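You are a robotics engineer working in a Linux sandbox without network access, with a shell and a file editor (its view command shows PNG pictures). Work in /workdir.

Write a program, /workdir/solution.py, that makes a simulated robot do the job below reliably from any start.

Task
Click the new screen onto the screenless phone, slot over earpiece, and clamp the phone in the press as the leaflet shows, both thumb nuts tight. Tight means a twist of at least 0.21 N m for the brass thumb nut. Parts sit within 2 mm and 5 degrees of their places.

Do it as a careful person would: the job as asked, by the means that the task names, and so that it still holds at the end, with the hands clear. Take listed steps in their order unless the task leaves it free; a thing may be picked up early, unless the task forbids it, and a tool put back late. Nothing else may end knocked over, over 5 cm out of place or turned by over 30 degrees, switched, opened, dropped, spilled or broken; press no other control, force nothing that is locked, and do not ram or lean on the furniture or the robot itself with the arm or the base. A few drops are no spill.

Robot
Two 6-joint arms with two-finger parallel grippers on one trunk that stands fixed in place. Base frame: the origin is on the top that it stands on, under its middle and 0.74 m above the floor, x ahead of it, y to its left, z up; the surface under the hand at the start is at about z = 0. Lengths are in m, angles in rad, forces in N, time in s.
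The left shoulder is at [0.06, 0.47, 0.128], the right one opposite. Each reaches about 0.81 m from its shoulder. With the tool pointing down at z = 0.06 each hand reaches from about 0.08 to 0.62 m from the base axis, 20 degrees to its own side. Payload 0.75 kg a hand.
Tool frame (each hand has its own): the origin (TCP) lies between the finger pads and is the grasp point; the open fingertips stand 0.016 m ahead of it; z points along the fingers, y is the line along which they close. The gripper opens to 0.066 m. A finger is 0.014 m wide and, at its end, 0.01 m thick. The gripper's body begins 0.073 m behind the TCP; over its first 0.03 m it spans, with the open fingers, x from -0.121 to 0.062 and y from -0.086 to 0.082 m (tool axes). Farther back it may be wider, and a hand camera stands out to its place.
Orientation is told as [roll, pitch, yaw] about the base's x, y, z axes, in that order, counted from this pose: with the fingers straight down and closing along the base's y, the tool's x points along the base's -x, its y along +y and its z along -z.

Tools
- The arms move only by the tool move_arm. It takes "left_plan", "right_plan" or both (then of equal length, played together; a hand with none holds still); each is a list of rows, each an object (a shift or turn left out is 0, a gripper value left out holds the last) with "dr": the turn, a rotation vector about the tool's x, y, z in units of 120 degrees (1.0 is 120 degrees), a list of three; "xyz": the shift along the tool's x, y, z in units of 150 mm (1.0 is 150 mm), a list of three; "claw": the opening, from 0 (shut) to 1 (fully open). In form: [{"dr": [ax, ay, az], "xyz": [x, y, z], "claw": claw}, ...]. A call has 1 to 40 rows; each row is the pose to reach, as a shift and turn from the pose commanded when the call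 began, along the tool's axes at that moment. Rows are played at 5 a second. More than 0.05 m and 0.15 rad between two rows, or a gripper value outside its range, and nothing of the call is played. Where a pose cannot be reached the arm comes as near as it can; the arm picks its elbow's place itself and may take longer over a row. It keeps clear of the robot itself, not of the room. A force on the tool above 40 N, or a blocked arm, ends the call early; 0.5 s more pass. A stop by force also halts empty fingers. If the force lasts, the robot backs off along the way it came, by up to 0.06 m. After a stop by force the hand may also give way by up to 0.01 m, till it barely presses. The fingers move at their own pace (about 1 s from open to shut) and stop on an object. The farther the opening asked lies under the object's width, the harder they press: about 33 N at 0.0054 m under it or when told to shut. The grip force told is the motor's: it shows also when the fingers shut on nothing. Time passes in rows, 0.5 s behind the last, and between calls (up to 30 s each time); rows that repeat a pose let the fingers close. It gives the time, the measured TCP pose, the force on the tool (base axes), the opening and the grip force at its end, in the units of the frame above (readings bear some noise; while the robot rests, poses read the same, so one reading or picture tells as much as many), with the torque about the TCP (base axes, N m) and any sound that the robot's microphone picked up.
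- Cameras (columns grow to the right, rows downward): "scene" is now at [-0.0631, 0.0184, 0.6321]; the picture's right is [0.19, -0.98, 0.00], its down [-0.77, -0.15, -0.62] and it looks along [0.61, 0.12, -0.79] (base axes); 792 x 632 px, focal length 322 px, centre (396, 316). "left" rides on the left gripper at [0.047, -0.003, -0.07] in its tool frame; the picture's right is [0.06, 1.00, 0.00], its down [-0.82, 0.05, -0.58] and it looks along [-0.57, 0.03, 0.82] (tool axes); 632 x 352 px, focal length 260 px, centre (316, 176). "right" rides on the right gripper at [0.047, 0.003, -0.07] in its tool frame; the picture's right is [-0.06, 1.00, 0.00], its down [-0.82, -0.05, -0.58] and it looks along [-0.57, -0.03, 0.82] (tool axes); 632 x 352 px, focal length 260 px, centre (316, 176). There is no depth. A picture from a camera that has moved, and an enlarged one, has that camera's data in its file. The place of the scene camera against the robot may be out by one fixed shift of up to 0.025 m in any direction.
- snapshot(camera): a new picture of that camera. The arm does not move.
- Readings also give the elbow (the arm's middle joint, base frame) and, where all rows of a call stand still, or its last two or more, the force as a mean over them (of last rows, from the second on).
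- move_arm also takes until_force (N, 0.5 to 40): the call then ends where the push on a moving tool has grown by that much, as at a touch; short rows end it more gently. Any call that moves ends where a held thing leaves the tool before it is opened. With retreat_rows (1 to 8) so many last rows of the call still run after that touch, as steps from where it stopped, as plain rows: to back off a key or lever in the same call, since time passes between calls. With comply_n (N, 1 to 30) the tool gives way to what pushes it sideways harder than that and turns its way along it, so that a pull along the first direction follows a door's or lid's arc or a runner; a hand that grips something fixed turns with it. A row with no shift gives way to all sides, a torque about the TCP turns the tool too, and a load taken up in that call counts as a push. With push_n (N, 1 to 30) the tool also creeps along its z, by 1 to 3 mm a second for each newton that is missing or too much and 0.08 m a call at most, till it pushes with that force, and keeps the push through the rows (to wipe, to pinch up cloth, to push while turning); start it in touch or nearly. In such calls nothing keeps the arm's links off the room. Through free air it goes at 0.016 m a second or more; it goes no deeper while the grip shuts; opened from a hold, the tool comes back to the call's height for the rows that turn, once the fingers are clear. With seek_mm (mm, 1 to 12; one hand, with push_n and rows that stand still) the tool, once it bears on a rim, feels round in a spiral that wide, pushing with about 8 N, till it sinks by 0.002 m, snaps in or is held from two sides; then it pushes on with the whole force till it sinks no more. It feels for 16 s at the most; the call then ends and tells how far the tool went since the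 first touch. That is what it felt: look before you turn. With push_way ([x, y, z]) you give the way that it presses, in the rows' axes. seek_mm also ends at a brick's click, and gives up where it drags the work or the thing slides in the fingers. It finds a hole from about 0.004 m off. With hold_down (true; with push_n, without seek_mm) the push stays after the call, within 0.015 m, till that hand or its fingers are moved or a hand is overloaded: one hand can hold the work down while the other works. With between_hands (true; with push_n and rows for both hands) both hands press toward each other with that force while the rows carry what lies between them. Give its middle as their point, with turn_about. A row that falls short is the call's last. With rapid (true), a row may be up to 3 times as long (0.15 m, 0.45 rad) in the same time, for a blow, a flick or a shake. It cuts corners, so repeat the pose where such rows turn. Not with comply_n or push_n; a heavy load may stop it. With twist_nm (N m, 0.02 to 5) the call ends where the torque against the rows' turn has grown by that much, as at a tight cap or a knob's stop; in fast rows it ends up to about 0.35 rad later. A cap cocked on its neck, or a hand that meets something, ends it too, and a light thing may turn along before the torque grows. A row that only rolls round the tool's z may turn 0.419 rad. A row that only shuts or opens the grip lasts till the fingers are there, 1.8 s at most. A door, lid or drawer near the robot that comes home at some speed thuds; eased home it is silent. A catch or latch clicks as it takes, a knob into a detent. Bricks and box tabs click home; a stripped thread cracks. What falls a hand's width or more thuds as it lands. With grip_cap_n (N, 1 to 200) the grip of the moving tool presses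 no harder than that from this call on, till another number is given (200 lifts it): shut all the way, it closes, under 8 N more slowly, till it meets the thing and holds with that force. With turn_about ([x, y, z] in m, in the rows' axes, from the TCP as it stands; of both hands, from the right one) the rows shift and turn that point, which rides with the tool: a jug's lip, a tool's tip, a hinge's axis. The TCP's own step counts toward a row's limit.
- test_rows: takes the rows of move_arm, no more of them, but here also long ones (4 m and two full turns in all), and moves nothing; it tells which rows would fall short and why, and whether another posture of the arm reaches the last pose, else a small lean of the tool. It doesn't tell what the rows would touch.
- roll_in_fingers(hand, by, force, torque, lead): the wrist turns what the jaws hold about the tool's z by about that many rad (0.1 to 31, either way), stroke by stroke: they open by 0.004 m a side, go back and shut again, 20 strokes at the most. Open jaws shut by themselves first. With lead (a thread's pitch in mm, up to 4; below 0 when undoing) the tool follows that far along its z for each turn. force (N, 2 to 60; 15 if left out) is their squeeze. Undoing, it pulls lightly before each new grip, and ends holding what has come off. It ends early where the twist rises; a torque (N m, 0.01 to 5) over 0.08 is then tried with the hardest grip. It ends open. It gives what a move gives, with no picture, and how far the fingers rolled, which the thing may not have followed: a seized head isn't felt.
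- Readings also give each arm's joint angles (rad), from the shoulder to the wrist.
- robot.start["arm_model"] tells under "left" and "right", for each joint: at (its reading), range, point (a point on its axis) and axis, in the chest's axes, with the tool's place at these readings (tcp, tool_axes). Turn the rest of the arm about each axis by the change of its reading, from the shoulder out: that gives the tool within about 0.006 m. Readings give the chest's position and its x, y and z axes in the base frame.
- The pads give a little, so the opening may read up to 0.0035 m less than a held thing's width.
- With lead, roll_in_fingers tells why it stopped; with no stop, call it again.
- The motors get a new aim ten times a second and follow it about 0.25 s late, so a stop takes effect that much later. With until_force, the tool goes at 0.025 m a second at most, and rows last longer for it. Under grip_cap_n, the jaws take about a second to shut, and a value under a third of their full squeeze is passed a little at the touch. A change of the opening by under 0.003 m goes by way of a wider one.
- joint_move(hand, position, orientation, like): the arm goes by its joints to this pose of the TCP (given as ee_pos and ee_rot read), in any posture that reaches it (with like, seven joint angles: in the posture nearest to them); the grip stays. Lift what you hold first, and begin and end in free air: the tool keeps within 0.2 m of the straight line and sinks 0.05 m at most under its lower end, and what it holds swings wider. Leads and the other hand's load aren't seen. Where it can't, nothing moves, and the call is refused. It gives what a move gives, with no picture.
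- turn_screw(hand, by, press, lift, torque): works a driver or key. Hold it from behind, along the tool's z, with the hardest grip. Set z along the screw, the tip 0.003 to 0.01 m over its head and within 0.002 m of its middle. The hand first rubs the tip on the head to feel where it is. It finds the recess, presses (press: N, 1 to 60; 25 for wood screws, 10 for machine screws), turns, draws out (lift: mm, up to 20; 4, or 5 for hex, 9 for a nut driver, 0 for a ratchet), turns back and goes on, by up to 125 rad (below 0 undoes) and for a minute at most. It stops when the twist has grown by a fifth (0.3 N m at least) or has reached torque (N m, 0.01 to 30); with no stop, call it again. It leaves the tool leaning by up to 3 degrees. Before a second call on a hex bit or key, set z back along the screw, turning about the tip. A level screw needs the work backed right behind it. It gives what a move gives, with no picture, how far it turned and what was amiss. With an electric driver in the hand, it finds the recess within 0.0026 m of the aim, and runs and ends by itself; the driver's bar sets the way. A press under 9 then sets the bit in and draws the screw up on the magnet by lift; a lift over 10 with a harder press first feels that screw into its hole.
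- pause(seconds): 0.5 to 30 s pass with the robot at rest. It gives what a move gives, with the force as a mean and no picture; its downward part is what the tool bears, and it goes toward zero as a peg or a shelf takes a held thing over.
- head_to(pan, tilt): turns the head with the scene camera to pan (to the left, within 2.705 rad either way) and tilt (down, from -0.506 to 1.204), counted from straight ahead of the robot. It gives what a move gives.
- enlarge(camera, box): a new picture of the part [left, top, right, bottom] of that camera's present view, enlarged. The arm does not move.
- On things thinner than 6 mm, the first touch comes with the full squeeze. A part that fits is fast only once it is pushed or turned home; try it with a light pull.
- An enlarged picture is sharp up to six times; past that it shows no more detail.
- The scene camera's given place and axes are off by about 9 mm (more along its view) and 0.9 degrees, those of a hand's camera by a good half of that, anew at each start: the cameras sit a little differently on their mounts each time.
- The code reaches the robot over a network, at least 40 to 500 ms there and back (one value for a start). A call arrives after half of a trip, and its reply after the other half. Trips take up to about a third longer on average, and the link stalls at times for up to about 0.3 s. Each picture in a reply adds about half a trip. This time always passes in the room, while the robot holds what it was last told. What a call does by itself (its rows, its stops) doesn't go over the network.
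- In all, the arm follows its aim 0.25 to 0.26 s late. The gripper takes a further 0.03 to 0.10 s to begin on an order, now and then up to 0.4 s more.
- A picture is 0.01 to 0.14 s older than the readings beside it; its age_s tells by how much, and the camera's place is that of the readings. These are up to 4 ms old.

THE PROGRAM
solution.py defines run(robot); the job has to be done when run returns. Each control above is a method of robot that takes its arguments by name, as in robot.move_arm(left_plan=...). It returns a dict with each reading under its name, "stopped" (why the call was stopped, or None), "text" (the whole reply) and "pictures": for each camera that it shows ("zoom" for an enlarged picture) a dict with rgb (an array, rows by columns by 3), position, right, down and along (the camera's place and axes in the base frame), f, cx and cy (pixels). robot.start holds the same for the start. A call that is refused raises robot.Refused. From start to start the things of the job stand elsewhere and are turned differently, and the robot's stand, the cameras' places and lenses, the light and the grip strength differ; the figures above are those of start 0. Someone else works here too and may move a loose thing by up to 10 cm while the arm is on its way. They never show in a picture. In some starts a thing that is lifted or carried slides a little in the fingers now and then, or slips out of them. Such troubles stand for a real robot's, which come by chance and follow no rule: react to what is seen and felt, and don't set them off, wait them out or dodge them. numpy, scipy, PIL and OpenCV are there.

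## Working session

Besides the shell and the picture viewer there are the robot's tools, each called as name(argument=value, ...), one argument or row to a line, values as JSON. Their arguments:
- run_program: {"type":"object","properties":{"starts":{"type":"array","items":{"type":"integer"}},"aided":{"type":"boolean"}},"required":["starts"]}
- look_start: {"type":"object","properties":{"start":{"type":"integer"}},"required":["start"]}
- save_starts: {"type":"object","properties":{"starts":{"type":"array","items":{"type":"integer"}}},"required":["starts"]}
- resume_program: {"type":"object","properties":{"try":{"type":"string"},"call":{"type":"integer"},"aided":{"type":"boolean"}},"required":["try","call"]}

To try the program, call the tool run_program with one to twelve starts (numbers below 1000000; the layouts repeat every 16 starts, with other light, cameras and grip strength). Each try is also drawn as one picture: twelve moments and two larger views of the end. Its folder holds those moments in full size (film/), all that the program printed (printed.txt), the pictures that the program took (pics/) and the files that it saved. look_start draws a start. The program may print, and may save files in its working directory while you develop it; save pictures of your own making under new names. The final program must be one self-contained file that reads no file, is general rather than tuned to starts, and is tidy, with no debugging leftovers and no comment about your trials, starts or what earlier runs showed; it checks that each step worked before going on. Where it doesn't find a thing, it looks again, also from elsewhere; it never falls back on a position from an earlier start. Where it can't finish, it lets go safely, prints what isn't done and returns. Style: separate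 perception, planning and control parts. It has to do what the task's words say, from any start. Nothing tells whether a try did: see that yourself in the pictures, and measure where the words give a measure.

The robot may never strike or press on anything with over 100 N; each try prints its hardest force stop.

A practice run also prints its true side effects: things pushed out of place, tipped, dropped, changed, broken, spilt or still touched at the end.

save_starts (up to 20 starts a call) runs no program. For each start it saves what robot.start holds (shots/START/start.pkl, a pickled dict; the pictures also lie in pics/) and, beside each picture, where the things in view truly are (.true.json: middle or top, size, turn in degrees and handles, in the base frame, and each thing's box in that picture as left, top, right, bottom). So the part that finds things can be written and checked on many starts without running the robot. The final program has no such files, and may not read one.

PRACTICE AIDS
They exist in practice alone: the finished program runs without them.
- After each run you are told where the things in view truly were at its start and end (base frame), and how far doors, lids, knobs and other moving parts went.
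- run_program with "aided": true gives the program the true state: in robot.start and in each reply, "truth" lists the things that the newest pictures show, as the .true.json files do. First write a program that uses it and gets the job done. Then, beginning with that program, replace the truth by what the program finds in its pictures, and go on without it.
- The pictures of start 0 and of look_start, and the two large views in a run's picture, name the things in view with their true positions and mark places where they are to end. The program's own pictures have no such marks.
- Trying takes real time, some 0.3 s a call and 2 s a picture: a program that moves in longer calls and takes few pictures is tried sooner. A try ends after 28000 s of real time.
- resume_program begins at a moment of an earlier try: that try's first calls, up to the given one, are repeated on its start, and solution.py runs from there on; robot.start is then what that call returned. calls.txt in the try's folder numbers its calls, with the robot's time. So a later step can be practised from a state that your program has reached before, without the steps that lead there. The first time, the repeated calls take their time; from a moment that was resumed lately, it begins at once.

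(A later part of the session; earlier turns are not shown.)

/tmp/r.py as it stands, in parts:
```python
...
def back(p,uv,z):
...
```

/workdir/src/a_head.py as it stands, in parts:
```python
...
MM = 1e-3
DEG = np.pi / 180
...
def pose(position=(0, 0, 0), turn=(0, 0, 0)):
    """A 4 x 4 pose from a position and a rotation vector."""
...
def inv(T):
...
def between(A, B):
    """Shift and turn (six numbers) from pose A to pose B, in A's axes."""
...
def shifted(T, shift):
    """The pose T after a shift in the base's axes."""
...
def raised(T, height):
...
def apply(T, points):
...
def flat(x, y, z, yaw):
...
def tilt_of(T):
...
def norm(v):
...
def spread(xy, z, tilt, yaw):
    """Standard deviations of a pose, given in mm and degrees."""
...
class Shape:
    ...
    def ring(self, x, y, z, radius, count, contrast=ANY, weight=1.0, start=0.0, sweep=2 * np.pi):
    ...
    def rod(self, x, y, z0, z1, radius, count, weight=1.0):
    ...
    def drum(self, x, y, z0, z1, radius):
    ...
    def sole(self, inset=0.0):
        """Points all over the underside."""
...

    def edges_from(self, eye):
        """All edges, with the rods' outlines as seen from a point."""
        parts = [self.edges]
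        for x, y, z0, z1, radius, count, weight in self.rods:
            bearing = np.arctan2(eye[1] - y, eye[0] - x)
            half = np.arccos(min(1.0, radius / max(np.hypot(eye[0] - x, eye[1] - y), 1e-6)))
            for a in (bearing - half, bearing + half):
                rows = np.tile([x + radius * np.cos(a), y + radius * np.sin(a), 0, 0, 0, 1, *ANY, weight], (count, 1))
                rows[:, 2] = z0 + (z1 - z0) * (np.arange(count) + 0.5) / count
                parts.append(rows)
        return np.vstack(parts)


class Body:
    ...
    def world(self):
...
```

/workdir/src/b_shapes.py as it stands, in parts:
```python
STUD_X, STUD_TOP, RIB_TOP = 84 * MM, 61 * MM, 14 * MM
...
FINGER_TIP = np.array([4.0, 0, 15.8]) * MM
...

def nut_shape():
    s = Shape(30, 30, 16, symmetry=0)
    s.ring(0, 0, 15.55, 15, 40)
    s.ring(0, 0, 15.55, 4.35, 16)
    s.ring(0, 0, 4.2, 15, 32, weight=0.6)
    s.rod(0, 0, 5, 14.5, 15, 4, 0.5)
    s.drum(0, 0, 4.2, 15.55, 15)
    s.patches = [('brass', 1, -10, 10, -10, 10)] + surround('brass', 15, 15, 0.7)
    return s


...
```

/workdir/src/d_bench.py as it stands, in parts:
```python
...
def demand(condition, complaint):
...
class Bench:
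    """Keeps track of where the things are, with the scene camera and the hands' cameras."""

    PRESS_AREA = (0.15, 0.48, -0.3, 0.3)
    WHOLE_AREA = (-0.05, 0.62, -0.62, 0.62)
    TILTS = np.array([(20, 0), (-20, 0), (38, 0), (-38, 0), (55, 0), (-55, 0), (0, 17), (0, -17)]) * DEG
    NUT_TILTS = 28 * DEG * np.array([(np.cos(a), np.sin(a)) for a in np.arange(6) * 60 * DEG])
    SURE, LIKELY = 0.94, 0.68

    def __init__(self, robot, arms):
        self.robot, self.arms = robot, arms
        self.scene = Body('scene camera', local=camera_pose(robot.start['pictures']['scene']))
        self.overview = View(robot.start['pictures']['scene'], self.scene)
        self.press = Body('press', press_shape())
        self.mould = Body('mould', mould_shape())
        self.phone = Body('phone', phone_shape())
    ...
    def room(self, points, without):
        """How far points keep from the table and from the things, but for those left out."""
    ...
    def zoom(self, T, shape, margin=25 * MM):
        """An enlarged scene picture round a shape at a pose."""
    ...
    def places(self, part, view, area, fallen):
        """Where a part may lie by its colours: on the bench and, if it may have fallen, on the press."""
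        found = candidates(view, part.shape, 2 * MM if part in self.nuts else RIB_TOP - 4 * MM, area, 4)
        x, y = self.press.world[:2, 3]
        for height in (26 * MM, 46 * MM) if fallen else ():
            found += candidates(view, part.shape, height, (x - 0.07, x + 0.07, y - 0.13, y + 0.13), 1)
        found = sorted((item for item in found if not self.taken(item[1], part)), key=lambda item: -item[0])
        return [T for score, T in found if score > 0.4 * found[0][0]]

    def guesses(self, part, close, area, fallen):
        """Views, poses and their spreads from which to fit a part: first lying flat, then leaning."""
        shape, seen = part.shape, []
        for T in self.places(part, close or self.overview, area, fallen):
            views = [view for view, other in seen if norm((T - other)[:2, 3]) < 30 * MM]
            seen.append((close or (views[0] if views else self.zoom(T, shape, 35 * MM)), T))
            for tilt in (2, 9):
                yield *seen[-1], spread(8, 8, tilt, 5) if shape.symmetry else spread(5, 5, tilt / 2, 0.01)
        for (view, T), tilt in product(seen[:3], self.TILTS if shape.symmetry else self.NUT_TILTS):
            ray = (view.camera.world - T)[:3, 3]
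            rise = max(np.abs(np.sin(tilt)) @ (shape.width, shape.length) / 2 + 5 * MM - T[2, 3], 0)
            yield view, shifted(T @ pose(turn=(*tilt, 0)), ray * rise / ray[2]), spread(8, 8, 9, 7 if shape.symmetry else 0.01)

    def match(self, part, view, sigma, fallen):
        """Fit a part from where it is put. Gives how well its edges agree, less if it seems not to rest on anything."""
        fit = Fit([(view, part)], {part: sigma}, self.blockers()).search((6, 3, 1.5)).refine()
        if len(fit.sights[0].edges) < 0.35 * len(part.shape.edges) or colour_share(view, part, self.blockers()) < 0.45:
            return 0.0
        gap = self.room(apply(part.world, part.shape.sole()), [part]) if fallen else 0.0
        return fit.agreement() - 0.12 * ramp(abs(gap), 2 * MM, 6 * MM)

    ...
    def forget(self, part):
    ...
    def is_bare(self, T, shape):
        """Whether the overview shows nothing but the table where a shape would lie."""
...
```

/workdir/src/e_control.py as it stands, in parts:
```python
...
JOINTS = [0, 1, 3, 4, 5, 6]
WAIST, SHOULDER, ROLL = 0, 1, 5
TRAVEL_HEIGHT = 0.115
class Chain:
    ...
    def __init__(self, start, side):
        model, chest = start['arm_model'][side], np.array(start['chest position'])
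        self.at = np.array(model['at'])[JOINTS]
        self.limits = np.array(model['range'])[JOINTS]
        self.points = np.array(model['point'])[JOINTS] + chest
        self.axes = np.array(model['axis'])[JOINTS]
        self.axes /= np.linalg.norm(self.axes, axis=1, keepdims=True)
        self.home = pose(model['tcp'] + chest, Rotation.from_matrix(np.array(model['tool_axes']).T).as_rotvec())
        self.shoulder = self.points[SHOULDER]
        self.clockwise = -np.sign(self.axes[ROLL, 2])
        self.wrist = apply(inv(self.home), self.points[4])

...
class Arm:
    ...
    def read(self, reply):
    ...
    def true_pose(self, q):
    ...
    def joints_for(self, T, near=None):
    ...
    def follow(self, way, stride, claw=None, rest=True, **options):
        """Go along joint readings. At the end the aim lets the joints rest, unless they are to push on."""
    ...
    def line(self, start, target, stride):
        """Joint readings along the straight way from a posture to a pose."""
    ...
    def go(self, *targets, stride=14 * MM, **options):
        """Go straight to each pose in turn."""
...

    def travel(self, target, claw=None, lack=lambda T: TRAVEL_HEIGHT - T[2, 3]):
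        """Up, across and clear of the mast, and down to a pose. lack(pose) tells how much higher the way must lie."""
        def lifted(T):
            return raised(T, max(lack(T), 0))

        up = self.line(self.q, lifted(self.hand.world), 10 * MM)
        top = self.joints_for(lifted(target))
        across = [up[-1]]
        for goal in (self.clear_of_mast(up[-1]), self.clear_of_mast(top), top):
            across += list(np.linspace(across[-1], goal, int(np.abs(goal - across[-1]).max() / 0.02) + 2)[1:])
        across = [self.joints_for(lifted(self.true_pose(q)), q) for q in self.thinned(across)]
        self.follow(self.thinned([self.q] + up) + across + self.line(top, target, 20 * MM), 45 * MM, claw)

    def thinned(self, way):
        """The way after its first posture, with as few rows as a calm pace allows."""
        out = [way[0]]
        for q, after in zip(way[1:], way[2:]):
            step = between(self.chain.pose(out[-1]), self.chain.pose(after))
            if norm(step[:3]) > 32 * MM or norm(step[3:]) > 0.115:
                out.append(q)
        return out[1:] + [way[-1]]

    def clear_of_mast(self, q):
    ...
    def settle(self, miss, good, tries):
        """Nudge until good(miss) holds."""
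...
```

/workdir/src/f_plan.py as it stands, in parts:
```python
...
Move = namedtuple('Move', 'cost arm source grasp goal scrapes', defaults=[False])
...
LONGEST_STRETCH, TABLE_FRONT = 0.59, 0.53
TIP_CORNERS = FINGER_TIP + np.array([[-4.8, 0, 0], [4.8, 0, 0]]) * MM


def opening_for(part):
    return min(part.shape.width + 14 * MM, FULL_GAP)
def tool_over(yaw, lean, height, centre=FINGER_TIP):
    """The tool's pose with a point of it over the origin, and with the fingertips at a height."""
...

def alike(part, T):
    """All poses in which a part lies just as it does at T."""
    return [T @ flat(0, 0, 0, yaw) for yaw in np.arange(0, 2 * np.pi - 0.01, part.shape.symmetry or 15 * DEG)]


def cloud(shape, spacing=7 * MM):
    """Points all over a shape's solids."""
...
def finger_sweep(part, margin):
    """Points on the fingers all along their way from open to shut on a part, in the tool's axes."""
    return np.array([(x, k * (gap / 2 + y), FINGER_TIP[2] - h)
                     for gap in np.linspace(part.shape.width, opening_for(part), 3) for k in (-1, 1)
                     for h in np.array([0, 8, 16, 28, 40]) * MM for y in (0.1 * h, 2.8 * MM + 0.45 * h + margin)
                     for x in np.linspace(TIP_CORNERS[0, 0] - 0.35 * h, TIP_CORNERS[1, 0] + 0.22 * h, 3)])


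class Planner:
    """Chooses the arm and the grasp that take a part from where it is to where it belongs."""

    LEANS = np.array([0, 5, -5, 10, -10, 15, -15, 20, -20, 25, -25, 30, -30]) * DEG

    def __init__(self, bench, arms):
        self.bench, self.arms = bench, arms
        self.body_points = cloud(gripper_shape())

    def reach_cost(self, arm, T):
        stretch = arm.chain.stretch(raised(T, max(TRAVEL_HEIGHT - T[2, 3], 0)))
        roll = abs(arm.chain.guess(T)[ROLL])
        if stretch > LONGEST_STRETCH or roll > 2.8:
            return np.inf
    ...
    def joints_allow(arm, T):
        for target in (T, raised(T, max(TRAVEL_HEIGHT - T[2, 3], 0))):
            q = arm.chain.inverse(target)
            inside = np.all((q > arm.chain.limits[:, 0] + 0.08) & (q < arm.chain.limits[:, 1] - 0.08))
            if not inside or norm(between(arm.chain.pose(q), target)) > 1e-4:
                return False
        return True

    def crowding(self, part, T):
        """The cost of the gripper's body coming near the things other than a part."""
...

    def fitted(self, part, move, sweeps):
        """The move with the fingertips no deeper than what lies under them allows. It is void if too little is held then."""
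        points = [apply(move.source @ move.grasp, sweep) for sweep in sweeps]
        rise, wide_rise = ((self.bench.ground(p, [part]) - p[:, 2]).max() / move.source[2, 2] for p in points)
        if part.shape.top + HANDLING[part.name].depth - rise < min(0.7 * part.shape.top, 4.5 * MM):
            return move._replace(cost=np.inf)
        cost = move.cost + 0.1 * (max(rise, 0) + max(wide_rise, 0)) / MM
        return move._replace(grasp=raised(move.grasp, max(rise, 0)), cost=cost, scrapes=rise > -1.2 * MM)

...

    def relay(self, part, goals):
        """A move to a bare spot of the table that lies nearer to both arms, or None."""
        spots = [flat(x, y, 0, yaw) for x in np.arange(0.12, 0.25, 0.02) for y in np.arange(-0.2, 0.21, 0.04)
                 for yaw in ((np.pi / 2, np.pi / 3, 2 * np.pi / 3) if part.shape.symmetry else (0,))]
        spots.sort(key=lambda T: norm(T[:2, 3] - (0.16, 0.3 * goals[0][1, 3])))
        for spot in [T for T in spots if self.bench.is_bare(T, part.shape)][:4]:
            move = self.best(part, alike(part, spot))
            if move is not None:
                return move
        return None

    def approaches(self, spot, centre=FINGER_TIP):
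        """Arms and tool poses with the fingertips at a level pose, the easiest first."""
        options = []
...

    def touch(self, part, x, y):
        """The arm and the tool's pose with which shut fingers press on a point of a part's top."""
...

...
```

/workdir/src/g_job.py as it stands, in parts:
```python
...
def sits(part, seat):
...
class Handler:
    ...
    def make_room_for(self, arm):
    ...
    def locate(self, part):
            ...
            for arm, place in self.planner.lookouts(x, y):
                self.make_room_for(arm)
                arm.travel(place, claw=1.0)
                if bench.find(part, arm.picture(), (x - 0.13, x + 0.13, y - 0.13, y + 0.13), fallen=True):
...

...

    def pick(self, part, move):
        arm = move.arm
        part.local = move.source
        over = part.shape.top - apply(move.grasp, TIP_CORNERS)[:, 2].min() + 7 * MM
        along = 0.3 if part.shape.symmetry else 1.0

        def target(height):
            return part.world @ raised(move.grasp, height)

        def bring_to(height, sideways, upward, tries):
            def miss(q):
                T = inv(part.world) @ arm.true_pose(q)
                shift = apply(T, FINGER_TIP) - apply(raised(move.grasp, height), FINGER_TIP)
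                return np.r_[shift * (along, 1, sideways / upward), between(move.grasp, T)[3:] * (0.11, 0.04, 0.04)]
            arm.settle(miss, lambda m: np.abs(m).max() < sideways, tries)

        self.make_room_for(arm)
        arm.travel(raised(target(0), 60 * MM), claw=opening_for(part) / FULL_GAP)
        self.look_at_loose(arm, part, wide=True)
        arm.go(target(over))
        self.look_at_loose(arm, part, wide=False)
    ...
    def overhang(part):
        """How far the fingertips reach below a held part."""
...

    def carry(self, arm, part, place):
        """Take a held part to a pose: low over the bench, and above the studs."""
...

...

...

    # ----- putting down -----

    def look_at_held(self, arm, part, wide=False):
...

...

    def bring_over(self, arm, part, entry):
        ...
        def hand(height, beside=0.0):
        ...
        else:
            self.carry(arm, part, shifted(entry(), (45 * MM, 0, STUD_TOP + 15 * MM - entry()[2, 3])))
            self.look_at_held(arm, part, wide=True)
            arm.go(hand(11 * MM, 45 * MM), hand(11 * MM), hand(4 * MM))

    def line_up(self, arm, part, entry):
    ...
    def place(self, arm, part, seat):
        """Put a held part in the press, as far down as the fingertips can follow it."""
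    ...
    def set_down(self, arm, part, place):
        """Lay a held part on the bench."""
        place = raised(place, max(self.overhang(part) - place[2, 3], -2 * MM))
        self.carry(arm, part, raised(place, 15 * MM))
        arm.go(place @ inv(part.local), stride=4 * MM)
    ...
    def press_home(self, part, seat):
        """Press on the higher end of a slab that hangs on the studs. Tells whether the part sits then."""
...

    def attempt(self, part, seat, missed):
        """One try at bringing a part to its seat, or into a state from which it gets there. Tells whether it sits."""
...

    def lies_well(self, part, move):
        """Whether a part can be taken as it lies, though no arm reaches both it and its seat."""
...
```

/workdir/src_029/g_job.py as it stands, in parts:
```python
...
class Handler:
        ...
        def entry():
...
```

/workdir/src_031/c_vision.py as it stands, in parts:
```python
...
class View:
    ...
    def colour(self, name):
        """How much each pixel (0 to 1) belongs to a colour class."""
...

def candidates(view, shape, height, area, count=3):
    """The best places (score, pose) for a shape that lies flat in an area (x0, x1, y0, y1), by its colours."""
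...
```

```bash
cd /workdir; grep -E "^\[(30[0-7]|31[5-9]|32[0-1])" runs/035_start12/log.txt | cut -c1-220
```

```text
[300 1023s] stack nut True {} hand moved (-1.40 -1.93 2.43 | -1.32 -0.60 -0.32) err (7.69 -0.06 2.69 | -2.10 0.16 3.46)
[300 1023s]        c.press:0.99/21 c.phone:0.88/8 c.plate:0.73/11 c.nut:0.85/78 f.press:0.90/81 f.mould:0.94/33 f.phone:0.00/11 f.screen:0.82/11 f.pad:0.95/30 f.plate:0.97/72 f.nut:0.99/81
[300 1023s]        part moved (-1.55 0.67 2.11 | -0.35 -0.78 -0.00) in press (-132.8 -65.9 1.4 | 1.0 -1.1 -88.2) in hand (-5.0 0.0 -70.2 | -0.0 -0.2 -0.2)
[300 1023s] INSPECTED nut (327.3 -124.0 4.0 | 0.0 0.0 0.3) in press (-132.4 -64.5 3.7 | -0.2 -0.1 -88.2)
[300 1023s] plan nut (np.float64(0.06), 'right', 'grasp', '(0.0 0.0 17.8 | 0.0 0.0 0.0)', 'goal', '(264.1 -73.9 55.3 | 0.0 0.0 58.5)')
[301 1029s]     r _dropping_play 17 rows; at (326.1 -122.5 81.1 | -0.0 0.2 60.5) lag [ 4.7  4.1 -4.1 -0.8  3.4  1.4] F [-1.1, 0.1, -0.7] Tz 0.01 gap 44.4
[302 1031s] part nut True {} hand moved (0.86 -0.82 0.28 | -0.92 -1.32 -0.12) err (3.75 7.35 1.33 | -2.04 -1.93 3.56)
[302 1031s]        c.nut:0.79/78
[302 1031s]        tip in part [-3.83  1.22 61.  ]
[303 1034s]     r _dropping_play 5 rows; at (324.7 -122.3 43.4 | -0.1 0.0 60.4) lag [ 7.3 -1.7  0.7 -1.   1.3  6.7] F [-2.3, 0.4, -0.4] Tz 0.0 gap 44.4
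[304 1035s] part nut True {} hand moved (-0.55 0.57 -0.62 | -0.03 0.07 -0.00) err (3.42 7.82 0.63 | -2.04 -1.74 3.66)
[304 1035s]        c.nut:0.86/79
[304 1035s]        tip in part [-3.35  3.61 24.22]
[305 1037s]     r _dropping_play 3 rows; at (325.7 -122.7 43.2 | 0.1 0.1 60.4) lag [ 3.8 -1.6  1.4  2.  -2.1  0.6] F [0.7, 1.6, -0.3] Tz 0.0 gap 44.4
[306 1040s]     r _dropping_play 7 rows; at (326.1 -122.3 30.7 | 0.2 -0.6 61.3) lag [  2.6 -18.3  -3.2   4.9  11.8 -16.7] F [-4.6, -5.8, 11.9] Tz 0.18 gap 44.4
[306 1040s] Trying again: the fingers find no room beside the nut.
[307 1041s]     r _dropping_play/grip 1 rows; at (326.1 -122.3 30.7 | 0.2 -0.6 61.3) lag [  2.6 -18.3  -3.2   4.9  11.8 -16.7] F [-4.0, -6.2, 11.6] Tz 0.18 gap 44.4
[315 1075s]     r _dropping_play 19 rows; at (326.7 -123.2 80.4 | 0.0 0.1 75.2) lag [ 2.4  3.7 -0.9 -1.1 -0.4  3. ] F [0.0, -1.2, -0.7] Tz 0.03 gap 44.4
[316 1077s] part nut True {} hand moved (-0.64 1.16 0.08 | 0.85 0.33 -0.01) err (0.44 9.44 1.05 | -0.66 -1.28 3.57)
[316 1077s]        c.nut:0.81/79
[316 1077s]        tip in part [-2.98  1.62 60.57]
[317 1079s]     r _dropping_play 5 rows; at (326.3 -124.7 41.8 | 0.2 0.3 75.4) lag [ 0.3  1.6  1.3  0.3  3.3 -3. ] F [0.3, 1.0, -1.5] Tz -0.02 gap 44.4
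[318 1081s] part nut True {} hand moved (-0.06 -0.51 -0.59 | 0.03 -0.08 0.00) err (0.58 8.82 0.42 | -0.59 -1.35 3.71)
[318 1081s]        c.nut:0.86/78
[318 1081s]        tip in part [-5.05  0.22 22.55]
[319 1083s]     r _dropping_play 7 rows; at (327.6 -123.6 22.3 | -0.0 0.1 75.2) lag [ 0.2  1.1 -3.7 -0.7  3.3 -0.5] F [1.2, 0.8, -1.3] Tz 0.0 gap 44.4
[320 1085s]     r _dropping_play/grip 1 rows; at (327.6 -123.5 22.3 | -0.0 0.1 75.2) lag [ 0.3  1.3 -4.1 -0.7  3.5 -0.3] F [1.6, 0.3, -0.3] Tz 0.03 gap 28.7
[321 1089s]     r _dropping_play 10 rows; at (309.7 -72.4 96.0 | 0.0 0.2 58.7) lag [  0.8   3.6 -11.9   0.8  10.7  -2.9] F [0.4, 0.5, -1.0] Tz -0.04 gap 28.7
```

```bash
cd /workdir; cp -r src src_035; python3 - <<'E'
import re
def sub(path, old, new):
    s=open(path).read(); assert s.count(old)==1, (path, old[:60], s.count(old)); open(path,'w').write(s.replace(old,new))
# shapes
sub('src/b_shapes.py', """    s.rod(0, 0, 5, 14.5, 15, 4, 0.5)
    s.drum(0, 0, 4.2, 15.55, 15)
""", """    s.ring(0, 0, 0.1, 8, 20)
    s.ring(0, 0, 0.1, 4.35, 16)
    s.rod(0, 0, 5, 14.5, 15, 4, 0.5)
    s.drum(0, 0, 4.2, 15.55, 15)
    s.drum(0, 0, 0.1, 4.2, 8)
""")
sub('src/b_shapes.py', "def nut_shape():\n", 'def nut_shape():\n    """A thumb nut: a wheel with a hub under it."""\n')
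sub('src/a_head.py', """    def edges_from(self, eye):""", """    def lowest(self, T):
        \"\"\"The height of the lowest corner at a pose.\"\"\"
        return apply(T, np.vstack(self.corners))[:, 2].min()

    def edges_from(self, eye):""")
# candidates
s=open('src/c_vision.py').read()
i=s.index('def candidates(')
s=s[:i]+'''def candidates(view, shape, height, area, count=3, tilt=0.0):
    """The best places (score, pose) by its colours for a shape in an area (x0, x1, y0, y1), flat or tilted sideways."""
    cell = 3 * MM if shape.length > 0.05 else 1.5 * MM
    margin = int((shape.length / 2 + 15 * MM) / cell)
    corners = np.array([(x, y) for x in area[:2] for y in area[2:]])
    lens = np.array([[view.f, 0, view.centre[0]], [0, view.f, view.centre[1]], [0, 0, 1]]) @ inv(view.camera.world)[:3]
    ray = view.camera.world[:3, 3] - (*corners.mean(axis=0), height)
    found = []
    for yaw in np.arange(0, max(shape.symmetry, DEG), 5 * DEG):
        T = flat(0, 0, height, yaw) @ pose(turn=(tilt, 0, 0))
        plane = pose(apply(T, (0, 0, shape.top)) * (0, 0, 1))
        plane[:2, :2] = T[:2, :2] - np.outer(ray[:2] / ray[2], T[2, :2])
        if np.linalg.det(plane) < 0.25:
            continue
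        extent = corners @ np.linalg.inv(plane[:2, :2]).T
        low = extent.min(axis=0)
        grid = np.array([[0, cell, low[0] - margin * cell], [cell, 0, low[1] - margin * cell], [0, 0, 0], [0, 0, 1]])
        i, j, score = patch_scores(view, shape, lens @ plane @ grid, (np.ptp(extent, axis=0) / cell).astype(int) + 1, margin, cell)
        ground = (low + cell * np.c_[i, j]) @ plane[:2, :2].T
        score[((ground < area[0::2]) | (ground > area[1::2])).any(axis=1)] = 0
        for _ in range(count if len(i) else 0):
            k = score.argmax()
            found.append((float(score[k]), shifted(T, (*(ground[k] - shape.top * T[:2, 2]), 0))))
            score[np.hypot(i - i[k], j - j[k]) < 0.7 * shape.width / cell] = 0
    best = []
    for score, T in sorted(found, key=lambda item: -item[0]):
        if len(best) < count and score > 0.1 and all(norm(T[:3, 3] - other[:3, 3]) > 0.7 * shape.width for _, other in best):
            best.append((score, T))
    return best


def patch_scores(view, shape, warp, size, margin, cell):
    """The cells of a grid (laid on the picture by warp) that show a shape's main colour, and how well all its colours fit."""
    n, m = size
    sums = {name: cv2.integral(cv2.warpPerspective(view.colour(name), warp, (m + 2 * margin, n + 2 * margin),
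                                                   flags=cv2.INTER_LINEAR | cv2.WARP_INVERSE_MAP))
            for name in {patch[0] for patch in shape.patches}}
    i, j = np.mgrid[:n, :m].reshape(2, -1)
    score = np.ones(len(i))
    for k, (name, weight, *box) in enumerate(shape.patches):
        i0, i1, j0, j1 = np.round(np.array(box) * MM / cell).astype(int) + margin + (0, 1, 0, 1)
        S = sums[name]
        if k == 0:
            total = S[i1:i1 + n, j1:j1 + m] - S[i0:i0 + n, j1:j1 + m] - S[i1:i1 + n, j0:j0 + m] + S[i0:i0 + n, j0:j0 + m]
            keep = total.ravel() > 0.3 * (i1 - i0) * (j1 - j0)
            i, j, score = i[keep], j[keep], score[keep]
        total = S[i + i1, j + j1] - S[i + i0, j + j1] - S[i + i1, j + j0] + S[i + i0, j + j0]
        mean = np.clip(total / ((i1 - i0) * (j1 - j0)), 0, 1)
        score *= (0.04 + 0.96 * (mean if weight > 0 else 1 - mean)) ** abs(weight)
    return i, j, score


'''
open('src/c_vision.py','w').write(s)
# bench
sub('src/d_bench.py', """    TILTS = np.array([(20, 0), (-20, 0), (38, 0), (-38, 0), (55, 0), (-55, 0), (0, 17), (0, -17)]) * DEG
    NUT_TILTS = 28 * DEG * np.array([(np.cos(a), np.sin(a)) for a in np.arange(6) * 60 * DEG])
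""", """    TILTS = np.array([(18, 0, 0), (-18, 0, 0), (0, 15, 0), (0, -15, 0)]) * DEG
    NUT_TILTS = [tilt * DEG * np.array([np.cos(a), np.sin(a), 0]) for tilt, ways in ((180, 1), (90, 12), (28, 6), (155, 4))
                 for a in np.arange(ways) * 2 * np.pi / ways]
""")
sub('src/d_bench.py', """by its colours: on the bench and, if it may have fallen, on the press.""", """by its colours: on the bench and, if it may have fallen, on the press or against it.""")
sub('src/d_bench.py', """        found = sorted((item for item in found if not self.taken""", """        for tilt in np.array([30, -30, 55, -55]) * DEG if fallen and part.shape.symmetry else ():
            height = abs(np.sin(tilt)) * part.shape.width / 2 + 3 * MM
            found += candidates(view, part.shape, height, (x - 0.1, x + 0.1, y - 0.13, y + 0.13), 1, tilt)
        found = sorted((item for item in found if not self.taken""")
s=open('src/d_bench.py').read()
i=s.index('    def guesses('); j=s.index('    def match(')
s=s[:i]+'''    def guesses(self, part, close, area, fallen):
        """Views, poses and their spreads from which to fit a part: first as its colours suggest, then tilted."""
        shape, seen = part.shape, []
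        for T in self.places(part, close or self.overview, area, fallen):
            views = [view for view, other in seen if norm((T - other)[:2, 3]) < 30 * MM]
            seen.append((close or (views[0] if views else self.zoom(T, shape, 35 * MM)), T))
            for tilt in (2, 9):
                yield *seen[-1], spread(8, 8, tilt, 5) if shape.symmetry else spread(5, 5, tilt / 2, 0.01)
        middle = pose((0, 0, 0.6 * shape.top))
        for (view, T), turn in product(seen[:3], self.TILTS if shape.symmetry else self.NUT_TILTS):
            T = T @ middle @ pose(turn=turn) @ inv(middle)
            ray = (view.camera.world - T)[:3, 3]
            T = shifted(T, ray * max(2 * MM - shape.lowest(T), 0) / ray[2])
            yield view, T, spread(8, 8, 9, 7) if shape.symmetry else spread(5, 5, 10, 0.01)

'''+s[j:]
s=s.replace("self.room(apply(part.world, part.shape.sole()), [part]) if fallen else 0.0","self.room(apply(part.world, cloud(part.shape)), [part]) if fallen else 0.0")
open('src/d_bench.py','w').write(s)
E
grep -n "cloud" src/*.py
```

```text
src/d_bench.py:167:        gap = self.room(apply(part.world, cloud(part.shape)), [part]) if fallen else 0.0
src/f_plan.py:40:def cloud(shape, spacing=7 * MM):
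src/f_plan.py:64:        self.body_points = cloud(gripper_shape())
src/g_job.py:101:        points = np.vstack([apply(part.local, cloud(part.shape, 15 * MM)), FINGER_TIP])
```

```bash
cd /workdir; python3 - <<'E'
def sub(path, old, new):
    s=open(path).read(); assert s.count(old)==1, (path, old[:60], s.count(old)); open(path,'w').write(s.replace(old,new))
sub('src/d_bench.py', """        gap = self.room(apply(part.world, cloud(part.shape)), [part]) if fallen else 0.0
""", """        bearing = part.shape.sole() if part.shape.symmetry else np.vstack(part.shape.corners)
        gap = self.room(apply(part.world, bearing), [part]) if fallen else 0.0
""")
# travel by way of poses
s=open('src/e_control.py').read()
i=s.index('    def travel('); j=s.index('    def thinned(')
s=s[:i]+'''    def travel(self, *targets, claw=None, lack=lambda T: TRAVEL_HEIGHT - T[2, 3]):
        """Up, over the poses and clear of the mast, and down to the last. lack(pose) tells how much higher the way must lie."""
        def lifted(T):
            return raised(T, max(lack(T), 0))

        up = self.line(self.q, lifted(self.hand.world), 10 * MM)
        tops = [self.joints_for(lifted(T)) for T in targets]
        across = [up[-1]]
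        for goal in [self.clear_of_mast(q) for q in across + tops] + tops[-1:]:
            across += list(np.linspace(across[-1], goal, int(np.abs(goal - across[-1]).max() / 0.02) + 2)[1:])
        across = [self.joints_for(lifted(self.true_pose(q)), q) for q in self.thinned(across)]
        self.follow(self.thinned([self.q] + up) + across + self.line(tops[-1], targets[-1], 20 * MM), 45 * MM, claw)

'''+s[j:]
s=s.replace("WAIST, SHOULDER, ROLL = 0, 1, 5","WAIST, SHOULDER, PITCH, ROLL = 0, 1, 4, 5").replace("self.points[4]","self.points[PITCH]")
open('src/e_control.py','w').write(s)
# planner
sub('src/f_plan.py', """            if not inside or norm(between(arm.chain.pose(q), target)) > 1e-4:""", """            if not inside or q[PITCH] < 0.3 or norm(between(arm.chain.pose(q), target)) > 1e-4:""")
sub('src/f_plan.py', """                     for x in np.linspace(TIP_CORNERS[0, 0] - 0.35 * h, TIP_CORNERS[1, 0] + 0.22 * h, 3)])""",
"""                     for x in np.linspace(TIP_CORNERS[0, 0] - 0.35 * h - margin, TIP_CORNERS[1, 0] + 0.22 * h + margin, 4)])""")
sub('src/f_plan.py', """    LEANS = np.array([0, 5, -5, 10, -10, 15, -15, 20, -20, 25, -25, 30, -30]) * DEG
""", """    LEANS = np.array([0, 5, -5, 10, -10, 15, -15, 20, -20, 25, -25, 30, -30]) * DEG
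    TIPS = np.array([(32, -52), (-46, 36), (25, -40), (-30, 32), (12, -45), (-15, 36), (0, -50), (0, 0)]) * DEG
""")
s=open('src/f_plan.py').read()
i=s.index('    def relay('); j=s.index('    def approaches(')
s=s[:i]+'''    def bare_spots(self, shape, side):
        """Level poses on the bare table within reach of both arms, those toward a side (y) first."""
        spots = [flat(x, y, 0, yaw) for x in np.arange(0.12, 0.25, 0.02) for y in np.arange(-0.2, 0.21, 0.04)
                 for yaw in ((np.pi / 2, np.pi / 3, 2 * np.pi / 3) if shape.symmetry else (0,))]
        return sorted((T for T in spots if self.bench.is_bare(T, shape)), key=lambda T: norm(T[:2, 3] - (0.17, side)))

    def relay(self, part, goals):
        """A move to a bare spot from which the other arm can go on, or None."""
        moves = (self.best(part, alike(part, spot)) for spot in self.bare_spots(part.shape, 0.3 * goals[0][1, 3])[:4])
        return next((move for move in moves if move is not None), None)

    def cost_at(self, arm, part, T):
        """The cost of a tool's pose by reach and by room."""
        cost = self.reach_cost(arm, T)
        cost += self.crowding(part, T) if cost < np.inf else 0
        return cost if cost < np.inf and self.joints_allow(arm, T) else np.inf

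    def tipping(self, nut):
        """A move that tips a nut from its back to its rim, or from its rim upright, by leaning the hand over. Or None."""
        axis, middle = nut.world[:3, 2], apply(nut.world, WHEEL_MIDDLE)
        yaws = np.arctan2(axis[1], axis[0]) + np.arange(12) * 30 * DEG
        sweeps, options = [finger_sweep(nut, margin * MM) for margin in (1.5, 5)], []
        for yaw, (first, then) in product(yaws, self.TIPS):
            start = shifted(tool_over(yaw, first, middle[2] - 4 * MM, FINGER_PAD), middle * (1, 1, 0))
            rise, wide_rise = (self.rise_for(nut, apply(start, sweep)) for sweep in sweeps)
            grasp = inv(nut.world) @ raised(start, max(rise + 2 * MM, 0))
            left = tilt_of(tool_over(0, then, 0) @ inv(grasp))
            if abs(start[:3, 1] @ axis) < 0.2 and rise < 2.5 * MM:
                cost = 0.03 * max(left / DEG - 20, 0) + 6 * (left > 62 * DEG) + 6 * (left > 106 * DEG) + 0.1 * max(wide_rise, 0) / MM
                options += [(cost + self.cost_at(arm, nut, nut.world @ grasp), arm, grasp, then) for arm in self.arms]
        best = Move(np.inf, *[None] * 4)
        for cost, arm, grasp, lean in sorted(options, key=lambda option: option[0])[:8]:
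            for spot, yaw in product(self.bare_spots(nut.shape, middle[1])[:24:2] if cost < best.cost else (), yaws):
                goal = spot @ tool_over(yaw, lean, 0, FINGER_PAD) @ inv(grasp)
                goal = raised(goal, -nut.shape.lowest(goal))
                again = shifted(tool_over(yaw, 0, 10 * MM), spot[:3, 3])
                total = cost + self.reach_cost(arm, again) + 3 * norm(spot[:2, 3] - middle[:2])
                if total < best.cost:
                    total += self.cost_at(arm, nut, goal @ grasp)
                    best = min(best, Move(total, arm, nut.world, grasp, goal), key=lambda move: move.cost)
        return best if best.cost < np.inf else None

'''+s[j:]
s=s.replace("""        points = [apply(move.source @ move.grasp, sweep) for sweep in sweeps]
        rise, wide_rise = ((self.bench.ground(p, [part]) - p[:, 2]).max() / move.source[2, 2] for p in points)
""","""        rise, wide_rise = (self.rise_for(part, apply(move.source @ move.grasp, sweep)) / move.source[2, 2] for sweep in sweeps)
""").replace("""    def fitted(self""","""    def rise_for(self, part, points):
        \"\"\"How far points must rise to be above all things but a part.\"\"\"
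        return (self.bench.ground(points, [part]) - points[:, 2]).max()

    def fitted(self""")
s=s.replace("""TIP_CORNERS = FINGER_TIP + np.array([[-4.8, 0, 0], [4.8, 0, 0]]) * MM
""","""TIP_CORNERS = FINGER_TIP + np.array([[-4.8, 0, 0], [4.8, 0, 0]]) * MM
FINGER_PAD = FINGER_TIP - (0, 0, 4 * MM)
WHEEL_MIDDLE = np.array([0, 0, 9.9]) * MM
""")
s=s.replace("""def alike(part, T):""","""def is_upset(part):
    \"\"\"Whether this is a nut that lies on its rim or on its back.\"\"\"
    return not part.shape.symmetry and tilt_of(part.world) > 45 * DEG


def alike(part, T):""")
s=s.replace("""    def touch(self, part, x, y):""","""    def staging(self, arm, part, entry):
        \"\"\"Poses that take a held part over open ground to beside the press, where a fall does the least harm.\"\"\"
        x, y, _ = (part.world - self.bench.press.world)[:3, 3]
        beyond = x > 0 and abs(y) < 0.1 + part.shape.length / 2
        for beside in ([85 * MM, 45 * MM] if beyond else []) + [max(-85 * MM, 0.2 - entry[0, 3])]:
            stage = shifted(entry, (beside, 0, 0))
            corner = shifted(stage, (0, np.clip((part.world - entry)[1, 3], -0.19, 0.19), 0))
            way = [T for T in (corner, stage) if self.reach_cost(arm, T @ inv(part.local)) < np.inf]
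            if way and way[-1] is stage:
                return way
        return [stage]

    def touch(self, part, x, y):""")
open('src/f_plan.py','w').write(s)
# job
s=open('src/g_job.py').read()
i=s.index('    def pick('); j=s.index('        self.make_room_for(arm)\n        arm.travel(raised(target(0), 60')
s=s[:i]+'''    def pick(self, part, move):
        arm = move.arm
        part.local = move.source
        over = (22 * MM if is_upset(part) else part.shape.top - apply(move.grasp, TIP_CORNERS)[:, 2].min()) + 7 * MM
        across = (part.world @ move.grasp)[:3, 1]
        along = np.cross(across, (0, 0, 1)) / np.hypot(*across[:2])
        up = np.cross(along, across)

        def target(height):
            return shifted(part.world @ move.grasp, height * up)

        def bring_to(height, sideways, upward, tries):
            scales = np.array([along * (0.3 if part.shape.symmetry else 1), across, up * sideways / upward])

            def miss(q):
                T = arm.true_pose(q)
                return np.r_[scales @ apply(T - target(height), FINGER_TIP), between(target(0), T)[3:] * (0.11, 0.04, 0.04)]
            arm.settle(miss, lambda m: np.abs(m).max() < sideways, tries)

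'''+s[j:]
i=s.index('    def carry('); j=s.index('    # ----- putting down')
s=s[:i]+'''    def carry(self, arm, part, *places):
        """Take a held part by way of poses: low over the bench, and above the studs."""
        points = np.vstack([apply(part.local, cloud(part.shape, 15 * MM)), FINGER_TIP, *arm.hand.shape.corners])

        def lack(T):
            x, y, z = apply(inv(self.bench.press.world) @ T, points).T
            away = np.hypot(np.maximum(np.abs(x) - STUD_X, 0), y)
            return (np.clip(STUD_TOP + 50 * MM - away, self.CARRY_HEIGHT, STUD_TOP + 14 * MM) - z).max()

        arm.travel(*(place @ inv(part.local) for place in places), lack=lack)

'''+s[j:]
s=s.replace("""            self.carry(arm, part, shifted(entry(), (45 * MM, 0, STUD_TOP + 15 * MM - entry()[2, 3])))
            self.look_at_held(arm, part, wide=True)
            arm.go(hand(11 * MM, 45 * MM), hand(11 * MM), hand(4 * MM))
""","""            self.carry(arm, part, *self.planner.staging(arm, part, raised(entry(), max(55 * MM - entry()[2, 3], 0))))
            self.look_at_held(arm, part, wide=True)
            arm.go(hand(11 * MM, (part.world - entry())[0, 3]), hand(11 * MM), hand(4 * MM))
""")
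s=s.replace("""        place = raised(place, max(self.overhang(part) - place[2, 3], -2 * MM))
""","""        place = raised(place, max(-apply(place @ inv(part.local), TIP_CORNERS)[:, 2].min(), -2 * MM))
""")
i=s.index('    def attempt('); j=s.index('    def lies_well(')
s=s[:i]+'''    def put_aside(self, part, move):
        demand(move is not None, 'the %s is out of reach' % part.name)
        self.pick(part, move)
        self.set_down(move.arm, part, move.goal)

    def attempt(self, part, seat, missed):
        """One try at bringing a part to its seat, or into a state from which it gets there. Tells whether it sits."""
        goals = alike(part, seat())
        move = None if is_upset(part) else self.planner.best(part, goals, avoid=missed)
        hard = move is None or len(missed) >= (1 if tilt_of(part.world) > 2 * DEG else 2)
        drag = self.planner.drag(part, goals) if hard and part.shape.symmetry and not self.lies_well(part, move) else None
        if drag is not None:
            missed.clear()
            self.drag(part, *drag)
        elif move is not None:
            missed.append(move.source @ move.grasp)
            self.pick(part, move)
            missed.clear()
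            turn = inv(seat()) @ move.goal
            self.place(move.arm, part, lambda: seat() @ turn)
            return self.press_home(part, seat())
        else:
            self.put_aside(part, self.planner.tipping(part) if is_upset(part) else self.planner.relay(part, goals))
        self.bench.forget(part)
        return False

'''+s[j:]
open('src/g_job.py','w').write(s)
E
./build.sh final; grep -n "arm.travel\|self.travel" src/*.py | cut -c1-160
```

```text
2236 solution.py
src/e_control.py:284:                self.travel(place)
src/g_job.py:47:                arm.travel(place, claw=1.0)
src/g_job.py:77:        arm.travel(raised(target(0), 60 * MM), claw=opening_for(part) / FULL_GAP)
src/g_job.py:111:        arm.travel(*(place @ inv(part.local) for place in places), lack=lack)
src/g_job.py:235:        arm.travel(raised(T, 15 * MM), claw=0.0)
src/g_job.py:260:        arm.travel(raised(T, 40 * MM), claw=opening_for(part) / FULL_GAP)
src/g_job.py:267:        arm.travel(raised(T, 25 * MM), claw=0.0)
src/g_job.py:367:            arm.travel(raised(T, 25 * MM), claw=40 * MM / FULL_GAP)
src/g_job.py:461:            arm.travel(flat(x, y + beside, height, -np.sign(beside) * np.pi / 2) @ DOWN)
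```

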